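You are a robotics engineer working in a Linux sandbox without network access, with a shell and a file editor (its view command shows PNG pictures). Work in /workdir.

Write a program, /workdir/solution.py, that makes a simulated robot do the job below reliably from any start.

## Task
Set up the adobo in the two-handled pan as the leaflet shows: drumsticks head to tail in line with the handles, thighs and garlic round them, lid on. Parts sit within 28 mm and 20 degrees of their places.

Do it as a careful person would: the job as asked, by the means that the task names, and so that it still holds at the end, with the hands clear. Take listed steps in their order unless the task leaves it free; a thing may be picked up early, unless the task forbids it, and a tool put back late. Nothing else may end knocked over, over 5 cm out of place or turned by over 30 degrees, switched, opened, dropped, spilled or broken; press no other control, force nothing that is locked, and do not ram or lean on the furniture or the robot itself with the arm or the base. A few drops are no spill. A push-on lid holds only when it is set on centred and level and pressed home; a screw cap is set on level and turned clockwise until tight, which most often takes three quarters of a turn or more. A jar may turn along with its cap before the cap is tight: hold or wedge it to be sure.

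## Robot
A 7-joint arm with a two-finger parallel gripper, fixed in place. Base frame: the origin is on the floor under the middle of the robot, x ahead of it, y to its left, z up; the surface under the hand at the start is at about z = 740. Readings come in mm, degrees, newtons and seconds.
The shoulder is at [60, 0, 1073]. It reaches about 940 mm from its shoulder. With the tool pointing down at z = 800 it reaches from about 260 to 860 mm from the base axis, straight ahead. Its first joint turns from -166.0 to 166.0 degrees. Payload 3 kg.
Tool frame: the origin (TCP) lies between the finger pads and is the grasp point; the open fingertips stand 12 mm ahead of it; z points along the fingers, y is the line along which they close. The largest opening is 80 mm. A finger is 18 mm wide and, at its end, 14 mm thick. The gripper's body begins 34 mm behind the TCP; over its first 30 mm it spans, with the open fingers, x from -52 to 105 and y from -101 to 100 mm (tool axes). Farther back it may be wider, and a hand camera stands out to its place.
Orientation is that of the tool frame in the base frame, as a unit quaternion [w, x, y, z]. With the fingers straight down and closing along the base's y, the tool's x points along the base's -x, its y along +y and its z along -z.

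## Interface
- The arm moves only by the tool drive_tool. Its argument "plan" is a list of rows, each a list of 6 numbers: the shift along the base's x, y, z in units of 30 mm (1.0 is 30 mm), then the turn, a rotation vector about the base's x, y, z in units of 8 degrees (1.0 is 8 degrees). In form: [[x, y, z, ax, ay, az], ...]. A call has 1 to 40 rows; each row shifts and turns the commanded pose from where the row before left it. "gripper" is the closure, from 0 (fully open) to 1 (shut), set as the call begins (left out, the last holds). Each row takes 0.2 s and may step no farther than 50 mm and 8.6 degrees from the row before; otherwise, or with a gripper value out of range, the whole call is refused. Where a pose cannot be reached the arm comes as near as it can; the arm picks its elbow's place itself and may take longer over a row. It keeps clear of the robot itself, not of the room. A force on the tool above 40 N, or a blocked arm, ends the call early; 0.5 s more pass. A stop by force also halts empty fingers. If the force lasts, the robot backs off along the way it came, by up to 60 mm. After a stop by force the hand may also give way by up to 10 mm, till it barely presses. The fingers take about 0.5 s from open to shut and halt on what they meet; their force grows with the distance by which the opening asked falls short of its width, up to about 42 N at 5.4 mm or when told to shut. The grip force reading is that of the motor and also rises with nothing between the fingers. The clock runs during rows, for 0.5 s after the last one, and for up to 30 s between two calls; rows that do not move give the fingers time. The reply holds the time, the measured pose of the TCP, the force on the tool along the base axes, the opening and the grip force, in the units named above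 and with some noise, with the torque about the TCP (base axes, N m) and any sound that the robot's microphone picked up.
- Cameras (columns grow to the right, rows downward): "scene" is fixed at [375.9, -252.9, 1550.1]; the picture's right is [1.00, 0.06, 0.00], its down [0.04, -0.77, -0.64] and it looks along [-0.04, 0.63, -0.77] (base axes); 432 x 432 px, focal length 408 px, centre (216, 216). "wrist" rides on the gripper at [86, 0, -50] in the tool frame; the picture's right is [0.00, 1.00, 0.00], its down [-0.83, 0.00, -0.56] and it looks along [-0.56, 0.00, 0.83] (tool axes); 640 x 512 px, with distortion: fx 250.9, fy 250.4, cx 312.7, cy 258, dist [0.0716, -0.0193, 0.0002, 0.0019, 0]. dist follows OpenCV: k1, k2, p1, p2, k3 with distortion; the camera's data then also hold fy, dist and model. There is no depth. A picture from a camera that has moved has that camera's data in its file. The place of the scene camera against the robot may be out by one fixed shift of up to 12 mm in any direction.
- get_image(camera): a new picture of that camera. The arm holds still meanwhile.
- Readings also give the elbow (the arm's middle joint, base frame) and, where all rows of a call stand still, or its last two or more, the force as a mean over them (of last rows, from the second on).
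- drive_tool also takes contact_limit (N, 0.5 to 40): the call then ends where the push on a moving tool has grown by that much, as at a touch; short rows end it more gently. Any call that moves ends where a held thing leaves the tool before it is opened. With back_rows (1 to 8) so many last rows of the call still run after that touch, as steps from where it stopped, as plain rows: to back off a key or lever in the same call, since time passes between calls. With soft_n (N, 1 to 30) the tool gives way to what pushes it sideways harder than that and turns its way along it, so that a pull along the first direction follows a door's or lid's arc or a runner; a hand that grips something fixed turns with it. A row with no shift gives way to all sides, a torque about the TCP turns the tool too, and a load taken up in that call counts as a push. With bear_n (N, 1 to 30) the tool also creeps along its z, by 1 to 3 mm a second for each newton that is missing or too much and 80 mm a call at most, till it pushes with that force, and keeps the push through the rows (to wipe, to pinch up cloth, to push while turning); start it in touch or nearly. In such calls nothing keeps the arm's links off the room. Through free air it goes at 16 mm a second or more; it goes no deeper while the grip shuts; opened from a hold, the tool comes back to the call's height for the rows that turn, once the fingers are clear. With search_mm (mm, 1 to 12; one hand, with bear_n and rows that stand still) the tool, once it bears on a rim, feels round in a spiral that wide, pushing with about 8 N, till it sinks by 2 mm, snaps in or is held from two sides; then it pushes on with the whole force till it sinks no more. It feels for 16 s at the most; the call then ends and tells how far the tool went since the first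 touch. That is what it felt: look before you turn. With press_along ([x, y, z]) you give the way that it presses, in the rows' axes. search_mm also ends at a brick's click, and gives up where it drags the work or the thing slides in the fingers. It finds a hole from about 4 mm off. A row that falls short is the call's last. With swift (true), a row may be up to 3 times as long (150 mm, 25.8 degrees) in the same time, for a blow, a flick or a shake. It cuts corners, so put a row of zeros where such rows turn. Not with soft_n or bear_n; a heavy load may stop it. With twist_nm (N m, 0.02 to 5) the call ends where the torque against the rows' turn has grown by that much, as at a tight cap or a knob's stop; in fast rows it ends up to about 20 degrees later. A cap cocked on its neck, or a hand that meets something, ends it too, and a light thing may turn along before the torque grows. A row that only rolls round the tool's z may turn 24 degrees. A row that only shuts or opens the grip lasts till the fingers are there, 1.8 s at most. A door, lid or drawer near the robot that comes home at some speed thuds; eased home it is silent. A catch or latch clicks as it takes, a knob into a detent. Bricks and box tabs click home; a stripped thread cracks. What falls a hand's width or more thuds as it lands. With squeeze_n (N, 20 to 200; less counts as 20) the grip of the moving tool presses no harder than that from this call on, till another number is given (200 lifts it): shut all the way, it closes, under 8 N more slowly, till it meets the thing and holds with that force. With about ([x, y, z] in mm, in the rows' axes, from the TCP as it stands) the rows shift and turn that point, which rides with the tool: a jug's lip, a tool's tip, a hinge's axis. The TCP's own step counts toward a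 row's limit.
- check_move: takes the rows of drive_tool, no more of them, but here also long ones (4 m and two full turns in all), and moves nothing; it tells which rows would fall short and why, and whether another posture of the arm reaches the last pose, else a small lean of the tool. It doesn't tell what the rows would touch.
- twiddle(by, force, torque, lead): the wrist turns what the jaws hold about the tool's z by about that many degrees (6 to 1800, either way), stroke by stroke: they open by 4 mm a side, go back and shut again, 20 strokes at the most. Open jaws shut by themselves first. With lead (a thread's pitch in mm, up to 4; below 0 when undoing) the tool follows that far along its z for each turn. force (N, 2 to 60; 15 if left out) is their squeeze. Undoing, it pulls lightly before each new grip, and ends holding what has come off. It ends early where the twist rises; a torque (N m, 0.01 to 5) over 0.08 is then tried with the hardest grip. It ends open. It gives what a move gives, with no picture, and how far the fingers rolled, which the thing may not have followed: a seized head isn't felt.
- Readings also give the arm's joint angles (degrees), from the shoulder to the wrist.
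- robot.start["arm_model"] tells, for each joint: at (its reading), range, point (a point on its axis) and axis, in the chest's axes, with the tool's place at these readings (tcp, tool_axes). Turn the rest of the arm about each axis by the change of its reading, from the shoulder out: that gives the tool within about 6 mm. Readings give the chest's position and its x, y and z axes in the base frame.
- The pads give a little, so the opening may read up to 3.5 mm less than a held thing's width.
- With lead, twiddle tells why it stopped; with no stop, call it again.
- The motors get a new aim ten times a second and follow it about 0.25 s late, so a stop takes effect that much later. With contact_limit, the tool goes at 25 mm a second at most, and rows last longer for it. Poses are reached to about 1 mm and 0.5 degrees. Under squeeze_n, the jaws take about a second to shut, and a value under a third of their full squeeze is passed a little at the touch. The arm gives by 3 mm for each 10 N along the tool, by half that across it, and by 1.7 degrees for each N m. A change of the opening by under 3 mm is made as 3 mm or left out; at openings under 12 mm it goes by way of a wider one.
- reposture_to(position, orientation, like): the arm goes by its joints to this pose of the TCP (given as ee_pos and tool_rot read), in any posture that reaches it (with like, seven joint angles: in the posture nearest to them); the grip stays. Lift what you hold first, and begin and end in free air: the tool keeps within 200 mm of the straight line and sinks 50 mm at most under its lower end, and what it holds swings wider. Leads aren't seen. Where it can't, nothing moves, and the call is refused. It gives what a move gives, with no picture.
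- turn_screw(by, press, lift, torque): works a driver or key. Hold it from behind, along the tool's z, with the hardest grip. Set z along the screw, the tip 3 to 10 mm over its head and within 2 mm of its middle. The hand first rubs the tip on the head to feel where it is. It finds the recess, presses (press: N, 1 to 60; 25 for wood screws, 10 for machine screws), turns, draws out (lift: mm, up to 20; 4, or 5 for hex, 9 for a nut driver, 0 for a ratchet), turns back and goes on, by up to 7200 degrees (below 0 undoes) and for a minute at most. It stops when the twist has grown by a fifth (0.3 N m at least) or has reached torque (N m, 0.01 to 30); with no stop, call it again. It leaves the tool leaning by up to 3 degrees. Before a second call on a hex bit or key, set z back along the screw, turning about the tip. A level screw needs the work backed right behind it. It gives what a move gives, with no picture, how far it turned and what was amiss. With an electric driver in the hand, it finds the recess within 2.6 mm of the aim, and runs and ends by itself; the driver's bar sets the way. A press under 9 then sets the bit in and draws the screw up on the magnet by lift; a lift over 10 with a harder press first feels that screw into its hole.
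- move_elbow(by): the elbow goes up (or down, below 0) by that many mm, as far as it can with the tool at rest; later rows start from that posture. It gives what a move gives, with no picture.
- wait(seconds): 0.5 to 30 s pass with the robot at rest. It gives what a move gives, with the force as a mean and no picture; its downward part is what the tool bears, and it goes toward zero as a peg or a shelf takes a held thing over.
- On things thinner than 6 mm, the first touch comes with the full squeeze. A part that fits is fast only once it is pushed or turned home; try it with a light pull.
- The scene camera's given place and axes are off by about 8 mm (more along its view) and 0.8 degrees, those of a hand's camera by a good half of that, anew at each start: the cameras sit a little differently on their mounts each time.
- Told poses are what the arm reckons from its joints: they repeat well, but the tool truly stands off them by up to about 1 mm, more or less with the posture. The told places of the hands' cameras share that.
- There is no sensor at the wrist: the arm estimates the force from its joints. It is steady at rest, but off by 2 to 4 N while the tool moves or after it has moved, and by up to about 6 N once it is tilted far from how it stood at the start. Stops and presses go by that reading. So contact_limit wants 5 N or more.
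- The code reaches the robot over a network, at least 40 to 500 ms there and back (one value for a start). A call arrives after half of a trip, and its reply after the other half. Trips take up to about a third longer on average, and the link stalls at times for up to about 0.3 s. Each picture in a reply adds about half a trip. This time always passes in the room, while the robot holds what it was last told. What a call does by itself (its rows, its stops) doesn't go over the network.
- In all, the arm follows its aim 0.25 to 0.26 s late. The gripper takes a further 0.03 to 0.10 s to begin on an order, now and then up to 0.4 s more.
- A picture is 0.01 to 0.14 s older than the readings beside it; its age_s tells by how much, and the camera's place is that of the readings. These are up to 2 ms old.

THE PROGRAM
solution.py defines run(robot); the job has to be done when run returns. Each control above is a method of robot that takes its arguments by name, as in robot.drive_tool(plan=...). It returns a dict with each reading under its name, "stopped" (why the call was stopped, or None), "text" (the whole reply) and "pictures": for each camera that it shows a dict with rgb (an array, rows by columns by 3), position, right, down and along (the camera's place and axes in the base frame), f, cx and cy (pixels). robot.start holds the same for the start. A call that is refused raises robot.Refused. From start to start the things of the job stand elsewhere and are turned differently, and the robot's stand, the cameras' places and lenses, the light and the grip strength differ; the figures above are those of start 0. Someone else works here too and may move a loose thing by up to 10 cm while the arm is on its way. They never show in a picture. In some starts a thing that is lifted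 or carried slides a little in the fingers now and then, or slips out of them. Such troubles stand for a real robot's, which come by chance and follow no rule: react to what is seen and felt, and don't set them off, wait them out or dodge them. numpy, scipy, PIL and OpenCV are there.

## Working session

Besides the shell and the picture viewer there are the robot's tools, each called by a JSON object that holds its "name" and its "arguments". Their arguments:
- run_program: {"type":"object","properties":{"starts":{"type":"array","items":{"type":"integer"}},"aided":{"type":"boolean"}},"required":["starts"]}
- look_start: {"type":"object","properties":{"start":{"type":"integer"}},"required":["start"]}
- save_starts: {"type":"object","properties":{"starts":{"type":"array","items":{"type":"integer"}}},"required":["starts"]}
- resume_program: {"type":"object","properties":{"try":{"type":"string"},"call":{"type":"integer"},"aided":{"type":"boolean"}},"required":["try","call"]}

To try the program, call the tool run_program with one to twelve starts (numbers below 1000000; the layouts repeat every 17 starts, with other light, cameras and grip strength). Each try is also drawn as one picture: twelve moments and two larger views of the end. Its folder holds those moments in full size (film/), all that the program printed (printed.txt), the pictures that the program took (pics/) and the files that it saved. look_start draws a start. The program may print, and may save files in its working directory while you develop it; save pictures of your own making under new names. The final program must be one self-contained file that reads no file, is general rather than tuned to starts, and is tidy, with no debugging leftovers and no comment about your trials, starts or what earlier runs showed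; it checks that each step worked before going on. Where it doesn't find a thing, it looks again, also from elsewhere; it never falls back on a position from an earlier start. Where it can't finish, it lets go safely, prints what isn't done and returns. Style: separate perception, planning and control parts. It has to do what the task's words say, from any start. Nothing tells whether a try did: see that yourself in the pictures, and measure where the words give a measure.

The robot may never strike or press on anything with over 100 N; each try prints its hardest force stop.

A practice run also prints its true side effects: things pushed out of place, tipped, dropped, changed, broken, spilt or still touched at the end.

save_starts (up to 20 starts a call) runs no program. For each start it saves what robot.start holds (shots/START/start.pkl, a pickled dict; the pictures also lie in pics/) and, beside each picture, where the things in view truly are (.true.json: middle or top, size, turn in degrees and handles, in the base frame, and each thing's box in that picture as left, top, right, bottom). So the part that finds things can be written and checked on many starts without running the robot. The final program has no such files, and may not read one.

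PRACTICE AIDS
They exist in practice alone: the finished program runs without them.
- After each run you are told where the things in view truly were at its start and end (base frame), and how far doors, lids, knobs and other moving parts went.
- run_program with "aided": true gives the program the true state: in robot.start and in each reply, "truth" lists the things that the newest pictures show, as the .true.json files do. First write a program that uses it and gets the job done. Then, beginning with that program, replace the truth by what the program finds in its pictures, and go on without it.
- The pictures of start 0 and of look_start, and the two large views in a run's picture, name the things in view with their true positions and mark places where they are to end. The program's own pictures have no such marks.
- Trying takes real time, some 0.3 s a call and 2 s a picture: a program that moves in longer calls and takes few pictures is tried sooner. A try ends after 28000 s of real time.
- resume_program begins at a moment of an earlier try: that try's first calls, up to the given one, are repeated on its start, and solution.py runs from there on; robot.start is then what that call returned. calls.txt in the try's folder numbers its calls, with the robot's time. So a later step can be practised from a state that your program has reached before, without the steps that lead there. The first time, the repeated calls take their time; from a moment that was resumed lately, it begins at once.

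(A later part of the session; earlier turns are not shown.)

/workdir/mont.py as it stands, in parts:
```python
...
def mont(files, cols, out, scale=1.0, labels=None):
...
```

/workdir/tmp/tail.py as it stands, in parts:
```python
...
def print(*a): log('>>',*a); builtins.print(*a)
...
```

```bash
cd /workdir; cut -c1-190 runs/021_start99/calls.txt | sed -n 185,237p; grep -n "did not close" solution.py
```

```text
185 426.8 s drive_tool
186 430.4 s drive_tool
187 430.5 s get_image
188 432.1 s drive_tool
189 432.2 s get_image
190 433.8 s drive_tool
191 433.9 s get_image
192 442.7 s drive_tool
193 442.8 s get_image
194 444.6 s drive_tool
195 444.7 s get_image
196 448.7 s drive_tool
197 452.3 s drive_tool
198 453.4 s drive_tool
199 454.6 s drive_tool
200 456.6 s drive_tool
201 459.4 s drive_tool
202 459.5 s get_image
203 461.1 s drive_tool
204 461.2 s get_image
205 462.8 s drive_tool
206 462.9 s get_image
207 465.9 s drive_tool
208 465.9 s get_image
209 467.6 s drive_tool
210 467.6 s get_image
211 469.3 s drive_tool
212 469.4 s get_image
213 475.6 s drive_tool
214 475.7 s get_image
215 477.4 s drive_tool
216 477.4 s get_image
217 479.1 s drive_tool
218 479.2 s get_image
219 487.3 s drive_tool
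220 487.4 s get_image
221 489.2 s drive_tool
222 489.3 s get_image
223 493.4 s drive_tool
224 496.9 s drive_tool
225 498.1 s drive_tool
226 500.3 s drive_tool
227 505.7 s drive_tool
228 509.0 s drive_tool
229 510.0 s drive_tool
230 511.6 s drive_tool
231 513.8 s drive_tool
232 513.8 s get_image
233 515.5 s drive_tool
234 515.6 s get_image
235 517.2 s drive_tool
236 517.3 s get_image
237 519.8 s drive_tool
1848:            trouble = "the fingers did not close on"
1953:            raise Setback("the fingers did not close on the knob")
```

```bash
cd /workdir; sed -n 1690,2070p solution.py
```

```text
            self.reading = self.robot.reposture_to(position=home.p.tolist(), orientation=[w, x, y, z],
                                                   like=[bearing, *self.EASY_POSTURE, 0.0])
        except self.robot.Refused as refusal:
            raise Setback(f"the arm cannot change its posture: {refusal}") from None

    @staticmethod
    def _closure(opening):
        return float(np.clip(1.0 - opening / FULL_OPENING, 0.0, 1.0))

    def _rows_to(self, goal, stride):
        """Rows along chords of at most 45 degrees round the shoulder, starting and ending gently."""
        start = self.pose
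        ends = np.array([[level_distance(pose.p, SHOULDER), azimuth(pose.p), pose.p[2]] for pose in (start, goal)])
        chords = int(abs(ends[1, 1] - ends[0, 1]) / 45.0) + 1
        corners = np.array([SHOULDER + radius * heading(bearing) + z * UP
                            for radius, bearing, z in np.linspace(ends[0], ends[1], chords + 1)])
        way = chords * np.linalg.norm(np.diff(corners, axis=0), axis=1).max()
        angles, swing = hand_angles(start), hand_angles(goal) - hand_angles(start)
        count = int(max(way / stride, np.abs(swing).sum() / 8.0)) + 1
        weights = np.ones(count) if count < 3 else np.r_[0.5, np.ones(count - 1), 0.5]
        rows, last = [], start
        for share in np.cumsum(weights) / weights.sum():
            place = [np.interp(share * chords, np.arange(chords + 1), column) for column in corners.T]
            pose = Pose(np.array(place), hand_axes(*(angles + share * swing)))
            rows.append(np.r_[(pose.p - last.p) / 30.0, to_rotvec(pose.R @ last.R.T) / 8.0].tolist())
            last = pose
        return rows


# ======================================================================================
# Control: looking round
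# ======================================================================================

class Lookout:
    """Takes the camera to where it is needed and keeps the scene up to date. `lost` counts the pieces
    that a search of the whole table has not turned up."""

    def __init__(self, arm):
        self.arm = arm
        self.scene = None
        self.lost = 0

    def views_from(self, poses):
        views = []
        for pose in poses:
            self.arm.travel(pose, FULL_OPENING)
            views.append(self.arm.picture())
        return views

    def survey(self, spot, name):
        """Looks over ever more of the table until `spot` makes something of the pictures."""
        views = []
        for bearings in SURVEY_BEARINGS:
            bearings = sorted(bearings, reverse=bool(azimuth(self.arm.pose.p) > np.mean(bearings)))
            views += self.views_from(map(survey_pose, bearings))
            found = spot(views)
            if found is not None:
                return found
        raise Setback(f"the {name} is nowhere to be seen")

    def first_look(self):
        """Finds the pan, the tray and the food, and calibrates the camera on the way."""
        def spot_all(views):
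            centre = spot_pan(views)
            places = [] if centre is None else spot_food(views, centre)
            return (centre, places, spot_lid(views)) if places else None

        centre, places, lid_spot = self.survey(spot_all, "pan or the food")
        for place in places:
            views = self.views_from([viewpoint(centre, 340.0), *calibration_viewpoints(place), *scan_viewpoints(place)])
            mount = calibrate_mount(views, place)
            if mount is None:
                continue
            self.arm.mount = mount
            for view in views:
                view.camera = view.corrected(mount)
            pan = locate_pan(views[:1], Pose(centre, turn("z", azimuth(centre) - 90.0)))
            if pan is None:
                raise Setback("the pan is not where it was")
            tray = locate_tray(views[-3:], place)
            if tray:
                self.scene = Scene(pan, tray, lid_spot)
                self.scene.absorb(views[-3:], place)
                return
        raise Setback("the tray was not made out")

    def review(self, *places):
        """Scans the places where something may have changed, and goes on looking while a piece is missing."""
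        self.scene.just_seen.clear()
        for place in places:
            self._scan(place)
        self.take_stock(places[0])

    def take_stock(self, last_seen):
        """Scans one place after another until every piece is accounted for, or no place is left."""
        for scan in search_places(self.scene, last_seen):
            if self.scene.missing() <= self.lost:
                break
            self._scan(*scan)
        self.lost = self.scene.missing()

    def _scan(self, place, height=SCAN_HEIGHT, yaw_offset=0.0):
        """Scans the pan if the place lies in it, and else the table round the place."""
        scene = self.scene
        if not scene.in_pan(place):
            views = self.views_from(scan_viewpoints(place, height, yaw_offset))
            scene.move_tray(locate_tray(views, scene.tray.p) or scene.tray)
            scene.absorb(views, place)
            return
        for _ in range(3):
            guess = scene.pan
            views = self.views_from(scan_viewpoints(guess.p, height, yaw_offset))
            pan = locate_pan(views, guess)
            scene.move_pan(pan or Pose(self.survey(spot_pan, "pan"), guess.R))
            if pan and level_distance(pan.p, guess.p) < 25.0:
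                scene.absorb(views, pan.p)
                return
        raise Setback("the pan could not be made out")


# ======================================================================================
# Control: handling the food and the lid
# ======================================================================================

class FoodHandler:
    """Carries out transfers. `failures` collects the hand's poses at which something went wrong."""

    SQUEEZE = 20.0

    def __init__(self, arm, scene):
        self.arm, self.scene = arm, scene
        self.failures = []
        self.doubted = []

    def carry_out(self, transfer):
        self._take(transfer)
        try:
            self._bring(transfer)
        except Setback:
            if self.arm.holding:
                self._put_back(transfer)
            else:
                self.failures.append(transfer.grip.pose)
            raise
        self._let_go()

    def _take(self, transfer):
        arm, grip, piece = self.arm, transfer.grip, transfer.piece
        near = backed_off(grip.pose)
        arm.travel(transfer.hover, grip.opening)
        self.scene.forget(piece)
        seen_twice = any(level_distance(place, piece.pose.p) < 3.0 for place in self.doubted)
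        if not still_in_place(arm.picture(), piece) and not seen_twice:
            self.doubted.append(piece.pose.p)
            raise Setback(f"the {piece.shape.name} is not where it was")
        if not (arm.feel_to(near) and arm.feel_to(grip.pose)):
            trouble = "the hand met something on its way down to"
        elif not arm.close_on(grip.width, self.SQUEEZE):
            trouble = "the fingers did not close on"
        else:
            return
        self.failures.append(grip.pose)
        arm.open_to(grip.opening)
        if arm.pose.p[2] < near.p[2]:
            arm.move(near, 20.0)
        raise Setback(f"{trouble} the {piece.shape.name}")

    def _bring(self, transfer):
        arm, scene, name = self.arm, self.scene, transfer.piece.shape.name
        if not self._follow(transfer.route):
            self.failures.append(transfer.release)
            raise Setback(f"the {name} could not be carried to its place")
        entering = scene.in_pan(transfer.release.p) and not scene.in_pan(transfer.piece.pose.p)
        if entering and pan_has_moved(arm.picture(), scene.pan):
            raise Setback("the pan is not where it was")
        if not arm.feel_to(transfer.release) and not arm.is_at(transfer.release, 12.0):
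            self.failures.append(transfer.release)
            raise Setback(f"something is in the way of the {name}")

    def _follow(self, route):
        """Carries the piece through the poses: briskly above the rim or on the way up, by feel elsewhere."""
        arm = self.arm
        return all(arm.move(pose, 25.0) if pose.p[2] > CLEAR_Z else
                   arm.move(pose, 12.0) if pose.p[2] > arm.pose.p[2] + 10.0 else arm.feel_to(pose) for pose in route)

    def _put_back(self, transfer):
        """Takes a piece that was lifted high back to where it lay; one that was only shifted stays where it is."""
        arm, route = self.arm, transfer.route
        if route[-1].p[2] > CLEAR_Z:
            arm.rise(route[-1].p[2])
            self._follow([*route[-2::-1], transfer.grip.pose.shifted(2.0 * UP)])
        self._let_go()

    def _let_go(self):
        """Opens just enough to free the piece and draws the fingers out along their length."""
        arm = self.arm
        arm.open_to(arm.opening + 2 * RELEASE_GAP + 1.5)
        arm.move(backed_off(arm.pose), 12.0)
        arm.rise(Arm.SAFE_Z)


class LidHandler:
    """Puts the lid on the pan and checks that it sits. `home` is where it lay on the table."""

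    SQUEEZE = 60.0
    CARRY_FOOT_Z = RIM_Z + 18.0

    def __init__(self, arm, lookout):
        self.arm, self.lookout = arm, lookout
        self.home = None

    def put_on(self):
        """Takes the lid from the table to the pan; if it will not sit there, it goes back."""
        self.home = self._find()
        lean = knob_lean(self.home)
        self._take(knob_grip(self.home, lean))
        try:
            self._set_down(level_lid(self.lookout.scene.pan.p, SEATED_FOOT_Z), lean, 3.5)
        except Setback:
            if self.arm.holding:
                self._set_down(self.home, lean)
            raise

    def is_on(self):
        pan = self.lookout.scene.pan
        centre = locate_lid(self.lookout.views_from(scan_viewpoints(pan.p)), pan.p, SEATED_FOOT_Z)
        return centre is not None and level_distance(centre, pan.p) < 6.0

    def clear_away(self, last_seen):
        """Looks where the lid has got to, and takes it home unless it lies level on the table."""
        scene = self.lookout.scene
        for place in (last_seen, scene.pan.p, self.home.p):
            lid = locate_leaning_lid(self.lookout.views_from(scan_viewpoints(place, 370.0)), place)
            if lid:
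                break
        scene.lid_spot = lid.p if lid else None
        if lid and lid.p[2] > TABLE_Z + 4.0:
            lean = knob_lean(lid)
            grip = knob_grip(lid, lean)
            self.arm.travel(grip.shifted(-60.0 * grip.R[:, 2]), FULL_OPENING)
            self._take(grip)
            self._set_down(self.home, lean)
            scene.lid_spot = self.home.p

    def _find(self):
        """Goes over the knob of the lid on the table, looking again from nearer until two looks agree."""
        lookout, scene, agreed = self.lookout, self.lookout.scene, False
        for _ in range(5):
            if scene.lid_spot is None:
                scene.lid_spot = lookout.survey(spot_lid, "lid")
            guess = level_lid(scene.lid_spot, TABLE_Z)
            grip = knob_grip(guess, knob_lean(guess))
            pose = grip.raised_to(900.0) if agreed else grip.raised_to(980.0).shifted(-60.0 * heading(azimuth(guess.p)))
            scene.lid_spot = locate_lid(lookout.views_from([pose]), guess.p, TABLE_Z)
            if agreed and scene.lid_spot is not None and level_distance(scene.lid_spot, guess.p) < 5.0:
                return level_lid(scene.lid_spot, TABLE_Z)
            agreed = scene.lid_spot is not None
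        raise Setback("the lid could not be made out")

    def _take(self, grip):
        arm = self.arm
        if not (arm.feel_to(grip) and arm.close_on(2 * KNOB_RADIUS, self.SQUEEZE)):
            arm.open_to(FULL_OPENING)
            raise Setback("the fingers did not close on the knob")

    def _set_down(self, lid, lean, within=np.inf):
        """Carries the lid to that place and lets it go there, if it comes to rest `within` mm of that height."""
        arm, resting = self.arm, knob_grip(lid, lean)
        over = resting.shifted((self.CARRY_FOOT_Z - lid.p[2]) * UP)
        tipped = abs(hand_angles(arm.pose)[1:] - hand_angles(over)[1:]).max()
        arm.move(arm.pose.raised_to(over.p[2] + LID_RADIUS * np.sin(np.radians(tipped))), 15.0)
        if not arm.move(over, 20.0):
            raise Setback("the lid could not be carried to its place")
        arm.feel_to(resting.shifted(-8.0 * UP), 10.0)
        if abs(arm.pose.p[2] - resting.p[2]) > within:
            raise Setback("the lid did not sink into the pan")
        arm.open_to(FULL_OPENING)
        arm.rise(Arm.SAFE_Z + 30.0)


# ======================================================================================
# The job
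# ======================================================================================

class Job:
    """Follows the leaflet step by step, and looks after each step whether it worked."""

    MOST_TRANSFERS = 50
    MOST_TRIES = 6

    def __init__(self, robot):
        self.arm = Arm(robot)
        self.lookout = Lookout(self.arm)
        self.lid_handler = LidHandler(self.arm, self.lookout)
        self.food_handler = self.chooser = None
        self.transfers_left = self.MOST_TRANSFERS
        self.lid_is_on = False

    def do(self):
        lookout = self.lookout
        self._persist(lookout.first_look)
        self._persist(lookout.take_stock, lookout.scene.tray.p)
        self.food_handler = FoodHandler(self.arm, lookout.scene)
        self.chooser = Chooser(lookout.scene, self.food_handler.failures)
        self._lay_out()
        if lookout.lost:                # with the tray emptied, a hidden piece may show
            lookout.lost = 0
            self._persist(lookout.review, lookout.scene.tray.p)
            self._lay_out()
        for _ in range(self.MOST_TRIES):
            if self._close_pan():
                return
            self._lay_out()

    def not_done(self):
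        filled = self.lookout.scene.filled() if self.lookout.scene else ()
        return ([f"the {slot.shape.name} at {slot.place}" for slot in LEAFLET if slot not in filled]
                + ([] if self.lid_is_on else ["the lid"]))

    def stand_back(self):
        """Lets go of anything held as low as it can, and takes the hand up and out of the way."""
        arm = self.arm
        try:
            if arm.holding:
                arm.feel_to(arm.pose.raised_to(FLOOR_Z + 20.0))
                arm.open_to(FULL_OPENING)
            arm.travel(survey_pose(azimuth(arm.pose.p)), FULL_OPENING)
        except Setback as setback:
            print(f"While standing back: {setback}.")

    def _persist(self, step, *arguments):
        for _ in range(self.MOST_TRIES - 1):
            try:
                return step(*arguments)
            except Setback as setback:
                print(f"Trying again: {setback}.")
        return step(*arguments)

    def _lay_out(self):
        for transfer in islice(iter(self.chooser.next_transfer, None), self.transfers_left):
            self.transfers_left -= 1
            self._move_piece(transfer)

    def _move_piece(self, transfer):
        """Carries out one transfer, and looks at what has come of it."""
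        scene = self.lookout.scene
        try:
            self.food_handler.carry_out(transfer)
            places = [transfer.release.p]
        except Setback as setback:
            print(f"Looking again: {setback}.")
            places = [self.arm.pose.p]
        if not scene.in_pan(places[0]) and (scene.in_pan(transfer.piece.pose.p) or scene.in_pan(transfer.release.p)):
            places.append(scene.pan.p)
        self._persist(self.lookout.review, *places)

    def _close_pan(self):
        """Puts the lid on and tells whether it sits. If not, it is cleared away and the pan is looked at anew."""
        handler = self.lid_handler
        try:
            handler.put_on()
        except Setback as setback:
            print(f"Looking again: {setback}.")
        last_seen = self.arm.pose.p
        self.lid_is_on = self._persist(handler.is_on)
        if not self.lid_is_on:
            if handler.home:
                self._persist(handler.clear_away, last_seen)
            self._persist(self.lookout.review, self.lookout.scene.pan.p)
        return self.lid_is_on


def run(robot):
    job = Job(robot)
    try:
        job.do()
    except (Setback, robot.Refused) as trouble:
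        print(f"Stopping: {trouble}.")
    job.stand_back()
    not_done = job.not_done()
    print(f"Not done: {', '.join(not_done)}." if not_done else "The adobo is laid out and the lid is on.")
```

```bash
cd /workdir; ls runs/021_start96 runs/021_start96/pics | head -140 | tr '\n' ' '; echo; cut -c1-170 runs/021_start96/calls.txt | sed -n 110,210p | awk '{printf "%s:%s:%s ", $1,$2,substr($4,1,1)}'; echo; echo;  cut -c1-170 runs/021_start95/calls.txt | sed -n 110,210p | awk '{printf "%s:%s:%s ", $1,$2,substr($4,1,1)}'
```

```text
runs/021_start96: calls.txt film film.png pics printed.txt solution.py  runs/021_start96/pics: 000_scene.json 000_scene.png 000_wrist.json 000_wrist.png 002_wrist.json 002_wrist.png 005_wrist.json 005_wrist.png 007_wrist.json 007_wrist.png 010_wrist.json 010_wrist.png 012_wrist.json 012_wrist.png 015_wrist.json 015_wrist.png 017_wrist.json 017_wrist.png 020_wrist.json 020_wrist.png 022_wrist.json 022_wrist.png 026_wrist.json 026_wrist.png 037_wrist.json 037_wrist.png 046_wrist.json 046_wrist.png 048_wrist.json 048_wrist.png 050_wrist.json 050_wrist.png 054_wrist.json 054_wrist.png 064_wrist.json 064_wrist.png 074_wrist.json 074_wrist.png 076_wrist.json 076_wrist.png 078_wrist.json 078_wrist.png 082_wrist.json 082_wrist.png 093_wrist.json 093_wrist.png 095_wrist.json 095_wrist.png 097_wrist.json 097_wrist.png 101_wrist.json 101_wrist.png 110_wrist.json 110_wrist.png 118_wrist.json 118_wrist.png 121_wrist.json 121_wrist.png 123_wrist.json 123_wrist.png 127_wrist.json 127_wrist.png 136_wrist.json 136_wrist.png 144_wrist.json 144_wrist.png 146_wrist.json 146_wrist.png 148_wrist.json 148_wrist.png 152_wrist.json 152_wrist.png 161_wrist.json 161_wrist.png 169_wrist.json 169_wrist.png 171_wrist.json 171_wrist.png 173_wrist.json 173_wrist.png 177_wrist.json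 177_wrist.png 186_wrist.json 186_wrist.png 197_wrist.json 197_wrist.png 199_wrist.json 199_wrist.png 201_wrist.json 201_wrist.png 205_wrist.json 205_wrist.png 213_wrist.json 213_wrist.png 221_wrist.json 221_wrist.png 223_wrist.json 223_wrist.png 225_wrist.json 225_wrist.png 227_wrist.json 227_wrist.png 229_wrist.json 229_wrist.png 240_wrist.json 240_wrist.png 242_wrist.json 242_wrist.png 245_wrist.json 245_wrist.png 
110:249.4:d 111:249.5:g 112:251.0:d 113:254.5:d 114:255.5:d 115:257.1:d 116:258.7:d 117:261.9:d 118:262.0:g 119:263.7:d 120:263.8:g 121:265.5:d 122:265.6:g 123:276.5:d 124:277.7:d 125:277.8:g 126:279.3:d 127:282.9:d 128:286.5:d 129:287.9:d 130:289.5:d 131:291.1:d 132:295.7:d 133:295.8:g 134:297.1:d 135:300.7:d 136:301.9:d 137:303.5:d 138:305.1:d 139:308.2:d 140:308.3:g 141:309.9:d 142:310.0:g 143:311.6:d 144:311.7:g 145:335.7:d 146:337.1:d 147:337.1:g 148:338.5:d 149:341.9:d 150:345.3:d 151:346.8:d 152:348.4:d 153:350.0:d 154:355.6:d 155:355.6:g 156:358.2:d 157:361.8:d 158:362.7:d 159:364.3:d 160:366.1:d 161:367.9:d 162:369.9:d 163:372.7:r 164:374.7:d 165:374.8:g 166:376.4:d 167:376.5:g 168:378.1:d 169:378.2:g 170:394.5:d 171:395.7:d 172:395.8:g 173:397.2:d 174:400.5:d 175:404.1:d 176:405.6:d 177:407.2:d 178:408.8:d 179:412.1:d 180:412.2:g 181:414.8:d 182:418.4:d 183:419.4:d 184:420.9:d 185:422.7:d 186:425.7:d 187:425.8:g 188:427.4:d 189:427.5:g 190:429.1:d 191:429.2:g 192:437.6:d 193:437.7:g 194:439.5:d 195:439.6:g 196:443.6:d 197:447.2:d 198:448.4:d 199:450.6:d 200:455.8:d 201:459.2:d 202:460.2:d 203:461.8:d 204:463.6:d 205:463.6:g 206:465.3:d 207:465.4:g 208:467.0:d 209:467.1:g 210:469.5:d 

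110:266.2:d 111:267.9:d 112:269.6:d 113:273.2:d 114:273.4:g 115:275.2:d 116:278.9:d 117:280.0:d 118:281.7:d 119:283.4:d 120:286.4:d 121:286.6:g 122:288.4:d 123:288.6:g 124:290.4:d 125:290.6:g 126:301.8:d 127:303.1:d 128:303.3:g 129:304.9:d 130:308.6:d 131:312.4:d 132:314.1:d 133:315.8:d 134:317.5:d 135:322.0:d 136:322.2:g 137:323.7:d 138:327.4:d 139:328.6:d 140:330.3:d 141:332.0:d 142:334.9:d 143:335.1:g 144:336.9:d 145:337.1:g 146:338.9:d 147:339.1:g 148:354.9:d 149:356.2:d 150:356.4:g 151:357.9:d 152:361.6:d 153:365.1:d 154:366.9:d 155:368.6:d 156:370.3:d 157:375.4:d 158:375.6:g 159:378.3:d 160:381.9:d 161:383.2:d 162:385.0:d 163:386.9:d 164:389.6:d 165:389.8:g 166:391.6:d 167:391.8:g 168:393.7:d 169:393.9:g 170:411.7:d 171:413.1:d 172:413.3:g 173:415.0:d 174:418.5:d 175:422.2:d 176:424.1:d 177:425.8:d 178:427.5:d 179:431.4:d 180:431.6:g 181:434.6:d 182:438.1:d 183:439.3:d 184:441.0:d 185:442.9:d 186:447.0:d 187:447.2:g 188:449.0:d 189:449.2:g 190:451.1:d 191:451.3:g 192:460.0:d 193:460.2:g 194:462.2:d 195:462.4:g 196:466.6:d 197:470.3:d 198:471.6:d 199:474.1:d 200:478.8:d 201:482.4:d 202:483.6:d 203:485.3:d 204:487.0:d 205:487.2:g 206:489.0:d 207:489.2:g 208:491.0:d 209:491.2:g 210:494.0:d 
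```

```bash
cd /workdir; for s in 89 90 95 97 98 100; do echo "== $s"; sed -n 1,112p runs/021_start$s/calls.txt | awk '{printf "%s:%d%s ", $1,$2,substr($4,1,1)}'; echo; done; cat mont.py
```

```text
== 89
1:3d 2:3g 3:7d 4:7g 5:11d 6:11g 7:17d 8:17g 9:21d 10:21g 11:27d 12:27g 13:31d 14:31g 15:34d 16:34g 17:37d 18:37g 19:54d 20:55d 21:56g 22:58d 23:62d 24:66d 25:68d 26:70d 27:72d 28:75d 29:76g 30:80d 31:84d 32:85d 33:87d 34:90d 35:92d 36:93g 37:95d 38:95g 39:98d 40:98g 41:111d 42:112d 43:113g 44:115d 45:119d 46:122d 47:124d 48:126d 49:128d 50:133d 51:133g 52:137d 53:141d 54:142d 55:144d 56:146d 57:153d 58:153g 59:156d 60:156g 61:158d 62:159g 63:177d 64:178d 65:179g 66:181d 67:185d 68:188d 69:191d 70:192d 71:196d 72:198d 73:199d 74:201d 75:204d 76:209d 77:210g 78:212d 79:213g 80:215d 81:215g 82:226d 83:228d 84:229g 85:231d 86:235d 87:239d 88:241d 89:243d 90:245d 91:249d 92:249g 93:253d 94:256d 95:258d 96:260d 97:262d 98:269d 99:269g 100:271d 101:272g 102:274d 103:275g 104:293d 105:295d 106:296g 107:298d 108:302d 109:306d 110:308d 111:310d 112:312d 
== 90
1:2d 2:3g 3:6d 4:6g 5:10d 6:10g 7:15d 8:15g 9:18d 10:19g 11:24d 12:24g 13:28d 14:28g 15:30d 16:31g 17:33d 18:33g 19:49d 20:50d 21:51g 22:52d 23:56d 24:60d 25:61d 26:63d 27:65d 28:69d 29:69g 30:73d 31:76d 32:77d 33:79d 34:82d 35:84d 36:84g 37:86d 38:86g 39:88d 40:89g 41:102d 42:103d 43:104g 44:105d 45:109d 46:113d 47:114d 48:116d 49:118d 50:122d 51:122g 52:125d 53:129d 54:130d 55:132d 56:134d 57:140d 58:140g 59:142d 60:142g 61:144d 62:145g 63:161d 64:162d 65:162g 66:164d 67:168d 68:172d 69:173d 70:175d 71:178d 72:179d 73:180d 74:182d 75:185d 76:189d 77:189g 78:191d 79:191g 80:193d 81:194g 82:206d 83:207d 84:208g 85:209d 86:213d 87:217d 88:218d 89:220d 90:222d 91:226d 92:226g 93:230d 94:233d 95:235d 96:237d 97:239d 98:245d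 99:245g 100:247d 101:248g 102:250d 103:250g 104:270d 105:271d 106:272g 107:273d 108:277d 109:281d 110:283d 111:285d 112:287d 
== 95
1:3d 2:3g 3:6d 4:6g 5:9d 6:10g 7:17d 8:18g 9:21d 10:21g 11:26d 12:27g 13:30d 14:30g 15:32d 16:32g 17:34d 18:34g 19:51d 20:52d 21:53g 22:54d 23:58d 24:61d 25:62d 26:64d 27:66d 28:70d 29:70g 30:73d 31:77d 32:78d 33:80d 34:82d 35:84d 36:84g 37:86d 38:86g 39:88d 40:88g 41:100d 42:102d 43:102g 44:103d 45:107d 46:111d 47:112d 48:114d 49:115d 50:119d 51:119g 52:122d 53:125d 54:126d 55:128d 56:130d 57:135d 58:136g 59:137d 60:138g 61:140d 62:140g 63:156d 64:157d 65:157g 66:159d 67:163d 68:167d 69:168d 70:169d 71:173d 72:174d 73:175d 74:177d 75:179d 76:183d 77:183g 78:185d 79:185g 80:187d 81:187g 82:196d 83:198d 84:198g 85:199d 86:203d 87:207d 88:208d 89:210d 90:212d 91:215d 92:216g 93:219d 94:222d 95:223d 96:225d 97:227d 98:233d 99:233g 100:235d 101:235g 102:237d 103:237g 104:254d 105:255d 106:255g 107:257d 108:261d 109:264d 110:266d 111:267d 112:269d 
== 97
1:3d 2:3g 3:7d 4:7g 5:11d 6:11g 7:19d 8:19g 9:22d 10:23g 11:28d 12:29g 13:33d 14:33g 15:35d 16:36g 17:38d 18:39g 19:55d 20:57d 21:57g 22:59d 23:63d 24:67d 25:69d 26:71d 27:73d 28:77d 29:77g 30:81d 31:85d 32:86d 33:88d 34:91d 35:93d 36:94g 37:96d 38:96g 39:99d 40:99g 41:112d 42:114d 43:114g 44:116d 45:120d 46:124d 47:126d 48:128d 49:130d 50:134d 51:134g 52:137d 53:141d 54:142d 55:144d 56:147d 57:149d 58:149g 59:152d 60:152g 61:154d 62:155g 63:173d 64:175d 65:175g 66:177d 67:181d 68:185d 69:187d 70:188d 71:192d 72:194d 73:195d 74:197d 75:200d 76:205d 77:206g 78:208d 79:208g 80:210d 81:211g 82:223d 83:225d 84:225g 85:227d 86:231d 87:234d 88:236d 89:238d 90:240d 91:244d 92:245g 93:248d 94:252d 95:254d 96:256d 97:258d 98:265d 99:265g 100:267d 101:268g 102:270d 103:270g 104:288d 105:290d 106:290g 107:292d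 108:296d 109:300d 110:302d 111:304d 112:306d 
== 98
1:2d 2:2g 3:6d 4:6g 5:10d 6:10g 7:18d 8:18g 9:22d 10:22g 11:27d 12:28g 13:32d 14:32g 15:34d 16:34g 17:37d 18:37g 19:56d 20:58d 21:58g 22:60d 23:64d 24:68d 25:69d 26:71d 27:73d 28:77d 29:78g 30:81d 31:85d 32:87d 33:89d 34:91d 35:93d 36:94g 37:96d 38:96g 39:98d 40:99g 41:112d 42:113d 43:114g 44:116d 45:120d 46:123d 47:125d 48:127d 49:129d 50:133d 51:133g 52:136d 53:140d 54:142d 55:144d 56:146d 57:148d 58:148g 59:150d 60:151g 61:153d 62:153g 63:167d 64:169d 65:169g 66:171d 67:175d 68:179d 69:181d 70:182d 71:186d 72:188d 73:189d 74:191d 75:194d 76:197d 77:197g 78:199d 79:200g 80:202d 81:202g 82:212d 83:214d 84:214g 85:216d 86:220d 87:224d 88:226d 89:228d 90:229d 91:233d 92:233g 93:236d 94:240d 95:241d 96:243d 97:245d 98:247d 99:248g 100:250d 101:250g 102:253d 103:253g 104:271d 105:273d 106:273g 107:275d 108:279d 109:283d 110:285d 111:287d 112:289d 
== 100
1:2d 2:2g 3:5d 4:5g 5:8d 6:8g 7:12d 8:12g 9:14d 10:14g 11:19d 12:19g 13:22d 14:22g 15:24d 16:24g 17:26d 18:26g 19:41d 20:43d 21:43g 22:44d 23:47d 24:51d 25:52d 26:54d 27:55d 28:59d 29:59g 30:62d 31:66d 32:67d 33:68d 34:70d 35:72d 36:72g 37:74d 38:74g 39:75d 40:76g 41:88d 42:89d 43:89g 44:90d 45:94d 46:98d 47:99d 48:101d 49:102d 50:106d 51:106g 52:108d 53:112d 54:113d 55:114d 56:116d 57:122d 58:122g 59:123d 60:124g 61:125d 62:125g 63:140d 64:142d 65:142g 66:146d 67:149d 68:151d 69:152d 70:155d 71:157d 72:158d 73:160d 74:161d 75:166d 76:166g 77:168d 78:168g 79:170d 80:170g 81:182d 82:183d 83:183g 84:185d 85:188d 86:192d 87:193d 88:195d 89:196d 90:200d 91:200g 92:203d 93:206d 94:207d 95:209d 96:211d 97:216d 98:216g 99:218d 100:218g 101:220d 102:220g 103:237d 104:238d 105:238g 106:240d 107:243d 108:246d 109:249d 110:250d 111:252d 112:255d 
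import cv2, numpy as np, sys
def mont(files, cols, out, scale=1.0, labels=None):
    ims=[cv2.imread(f) if isinstance(f,str) else f for f in files]
    h=max(i.shape[0] for i in ims); w=max(i.shape[1] for i in ims)
    rows=(len(ims)+cols-1)//cols
    M=np.zeros((rows*h,cols*w,3),np.uint8)
    for k,i in enumerate(ims):
        i=i.copy()
        cv2.putText(i,str(labels[k] if labels else k),(5,20),0,0.7,(0,255,255),2)
        M[k//cols*h:k//cols*h+i.shape[0],k%cols*w:k%cols*w+i.shape[1]]=i
    if scale!=1: M=cv2.resize(M,None,fx=scale,fy=scale,interpolation=cv2.INTER_AREA if scale<1 else cv2.INTER_CUBIC)
    cv2.imwrite(out,M)
```

```bash
cd /workdir; python3 - <<'EOF'
from mont import mont
d='runs/021_start96/pics/'
mont([d+'%03d_wrist.png'%k for k in (22,82,93,95,101,110)],3,'tmp/m96.png',0.8,labels=[22,82,93,95,101,110])
import glob,os
f=sorted(glob.glob('runs/021_start99/pics/*_wrist.png'))
print([os.path.basename(x)[:3] for x in f][-24:])
sel=f[-19:-3]
mont(sel,4,'tmp/m99.png',0.6,labels=[os.path.basename(x)[:3] for x in sel])
EOF
grep -n "def close_on" -A22 solution.py; grep -n "def feel_to" -A32 solution.py; ls runs/016_start68; grep -i -n "transfer\|shift" runs/016_start68/log.txt | head -20
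```

```text
['196', '198', '200', '204', '212', '220', '222', '224', '226', '228', '236', '238', '240', '242', '244', '246', '249', '251', '253', '255', '257', '268', '270', '272']
1662:    def close_on(self, width, squeeze):
1663-        """Shuts the fingers. Tells whether they hold something of about that width."""
1664-        self._drive([[0.0] * 6], gripper=1.0, squeeze_n=squeeze)
1665-        self.held_width = self.opening if -9.0 < self.opening - width < 7.0 else None
1666-        return self.holding
1667-
1668-    def open_to(self, opening):
1669-        self.held_width = None
1670-        self._drive([[0.0] * 6], gripper=self._closure(opening))
1671-
1672-    def _drive(self, rows, **options):
1673-        self.reading = self.robot.drive_tool(plan=rows, **options)
1674-        if self.holding and ("left the tool" in (self.reading["stopped"] or "") or self.opening < self.held_width / 2):
1675-            self.held_width = None
1676-            raise Setback("what the hand held has slipped out of it")
1677-
1678-    def _is_wound_up(self):
1679-        angles = self.reading["joint angles"]
1680-        return abs(angles[2]) > 70.0 or abs(angles[4]) > 100.0
1681-
1682-    def _unwind(self):
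1683-        """Draws the hand in, high over the table, and goes by the joints to an easy posture there."""
1684-        self.rise(1000.0)
1636:    def feel_to(self, goal, touch=TOUCH):
1637-        """Goes slowly to the pose, creeping at the end, and stops at a touch. Tells whether it got there."""
1638-        way = goal.p - self.pose.p
1639-        if np.linalg.norm(way) > 40.0:
1640-            self.move(goal.shifted(-30.0 * unit(way)), 20.0, contact_limit=touch)
1641-            if self.reading["stopped"]:
1642-                return False
1643-        return self.move(goal, 2.5, contact_limit=touch)
1644-
1645-    def rise(self, z):
1646-        if self.pose.p[2] < z - 3.0:
1647-            self.move(self.pose.raised_to(z), 25.0)
1648-
1649-    def travel(self, goal, opening):
1650-        """Takes the empty hand to a pose in free air, over everything on the table."""
1651-        self.rise(self.SAFE_Z)
1652-        if self._is_wound_up():
1653-            self._unwind()
1654-        above = goal.raised_to(max(goal.p[2], self.SAFE_Z))
1655-        if not self.move(above, 42.0, gripper=self._closure(opening)):
1656-            self._unwind()
1657-            if not self.move(above, 30.0, gripper=self._closure(opening)):
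1658-                raise Setback("the hand did not get to where it was sent")
1659-        if not self.is_at(goal) and not self.move(goal):
1660-            raise Setback("the hand did not get down to where it was sent")
1661-
1662-    def close_on(self, width, squeeze):
1663-        """Shuts the fingers. Tells whether they hold something of about that width."""
1664-        self._drive([[0.0] * 6], gripper=1.0, squeeze_n=squeeze)
1665-        self.held_width = self.opening if -9.0 < self.opening - width < 7.0 else None
1666-        return self.holding
1667-
1668-    def open_to(self, opening):
calls.txt
data.pkl
film
film.png
log.txt
pics
printed.txt
solution.py
12:PLAN d(534,244,763 y-47 t0 m0.89) -> shift+4 cost 5.7 grip 4.8 at [-26.  -1.   1.] z 764 skew 29 lean [-0.  0.] open 69 w 53 | place [281. -59. 765.] tilt 0 z 765 lean [-0.  0.] yaw 132>134 8s
```

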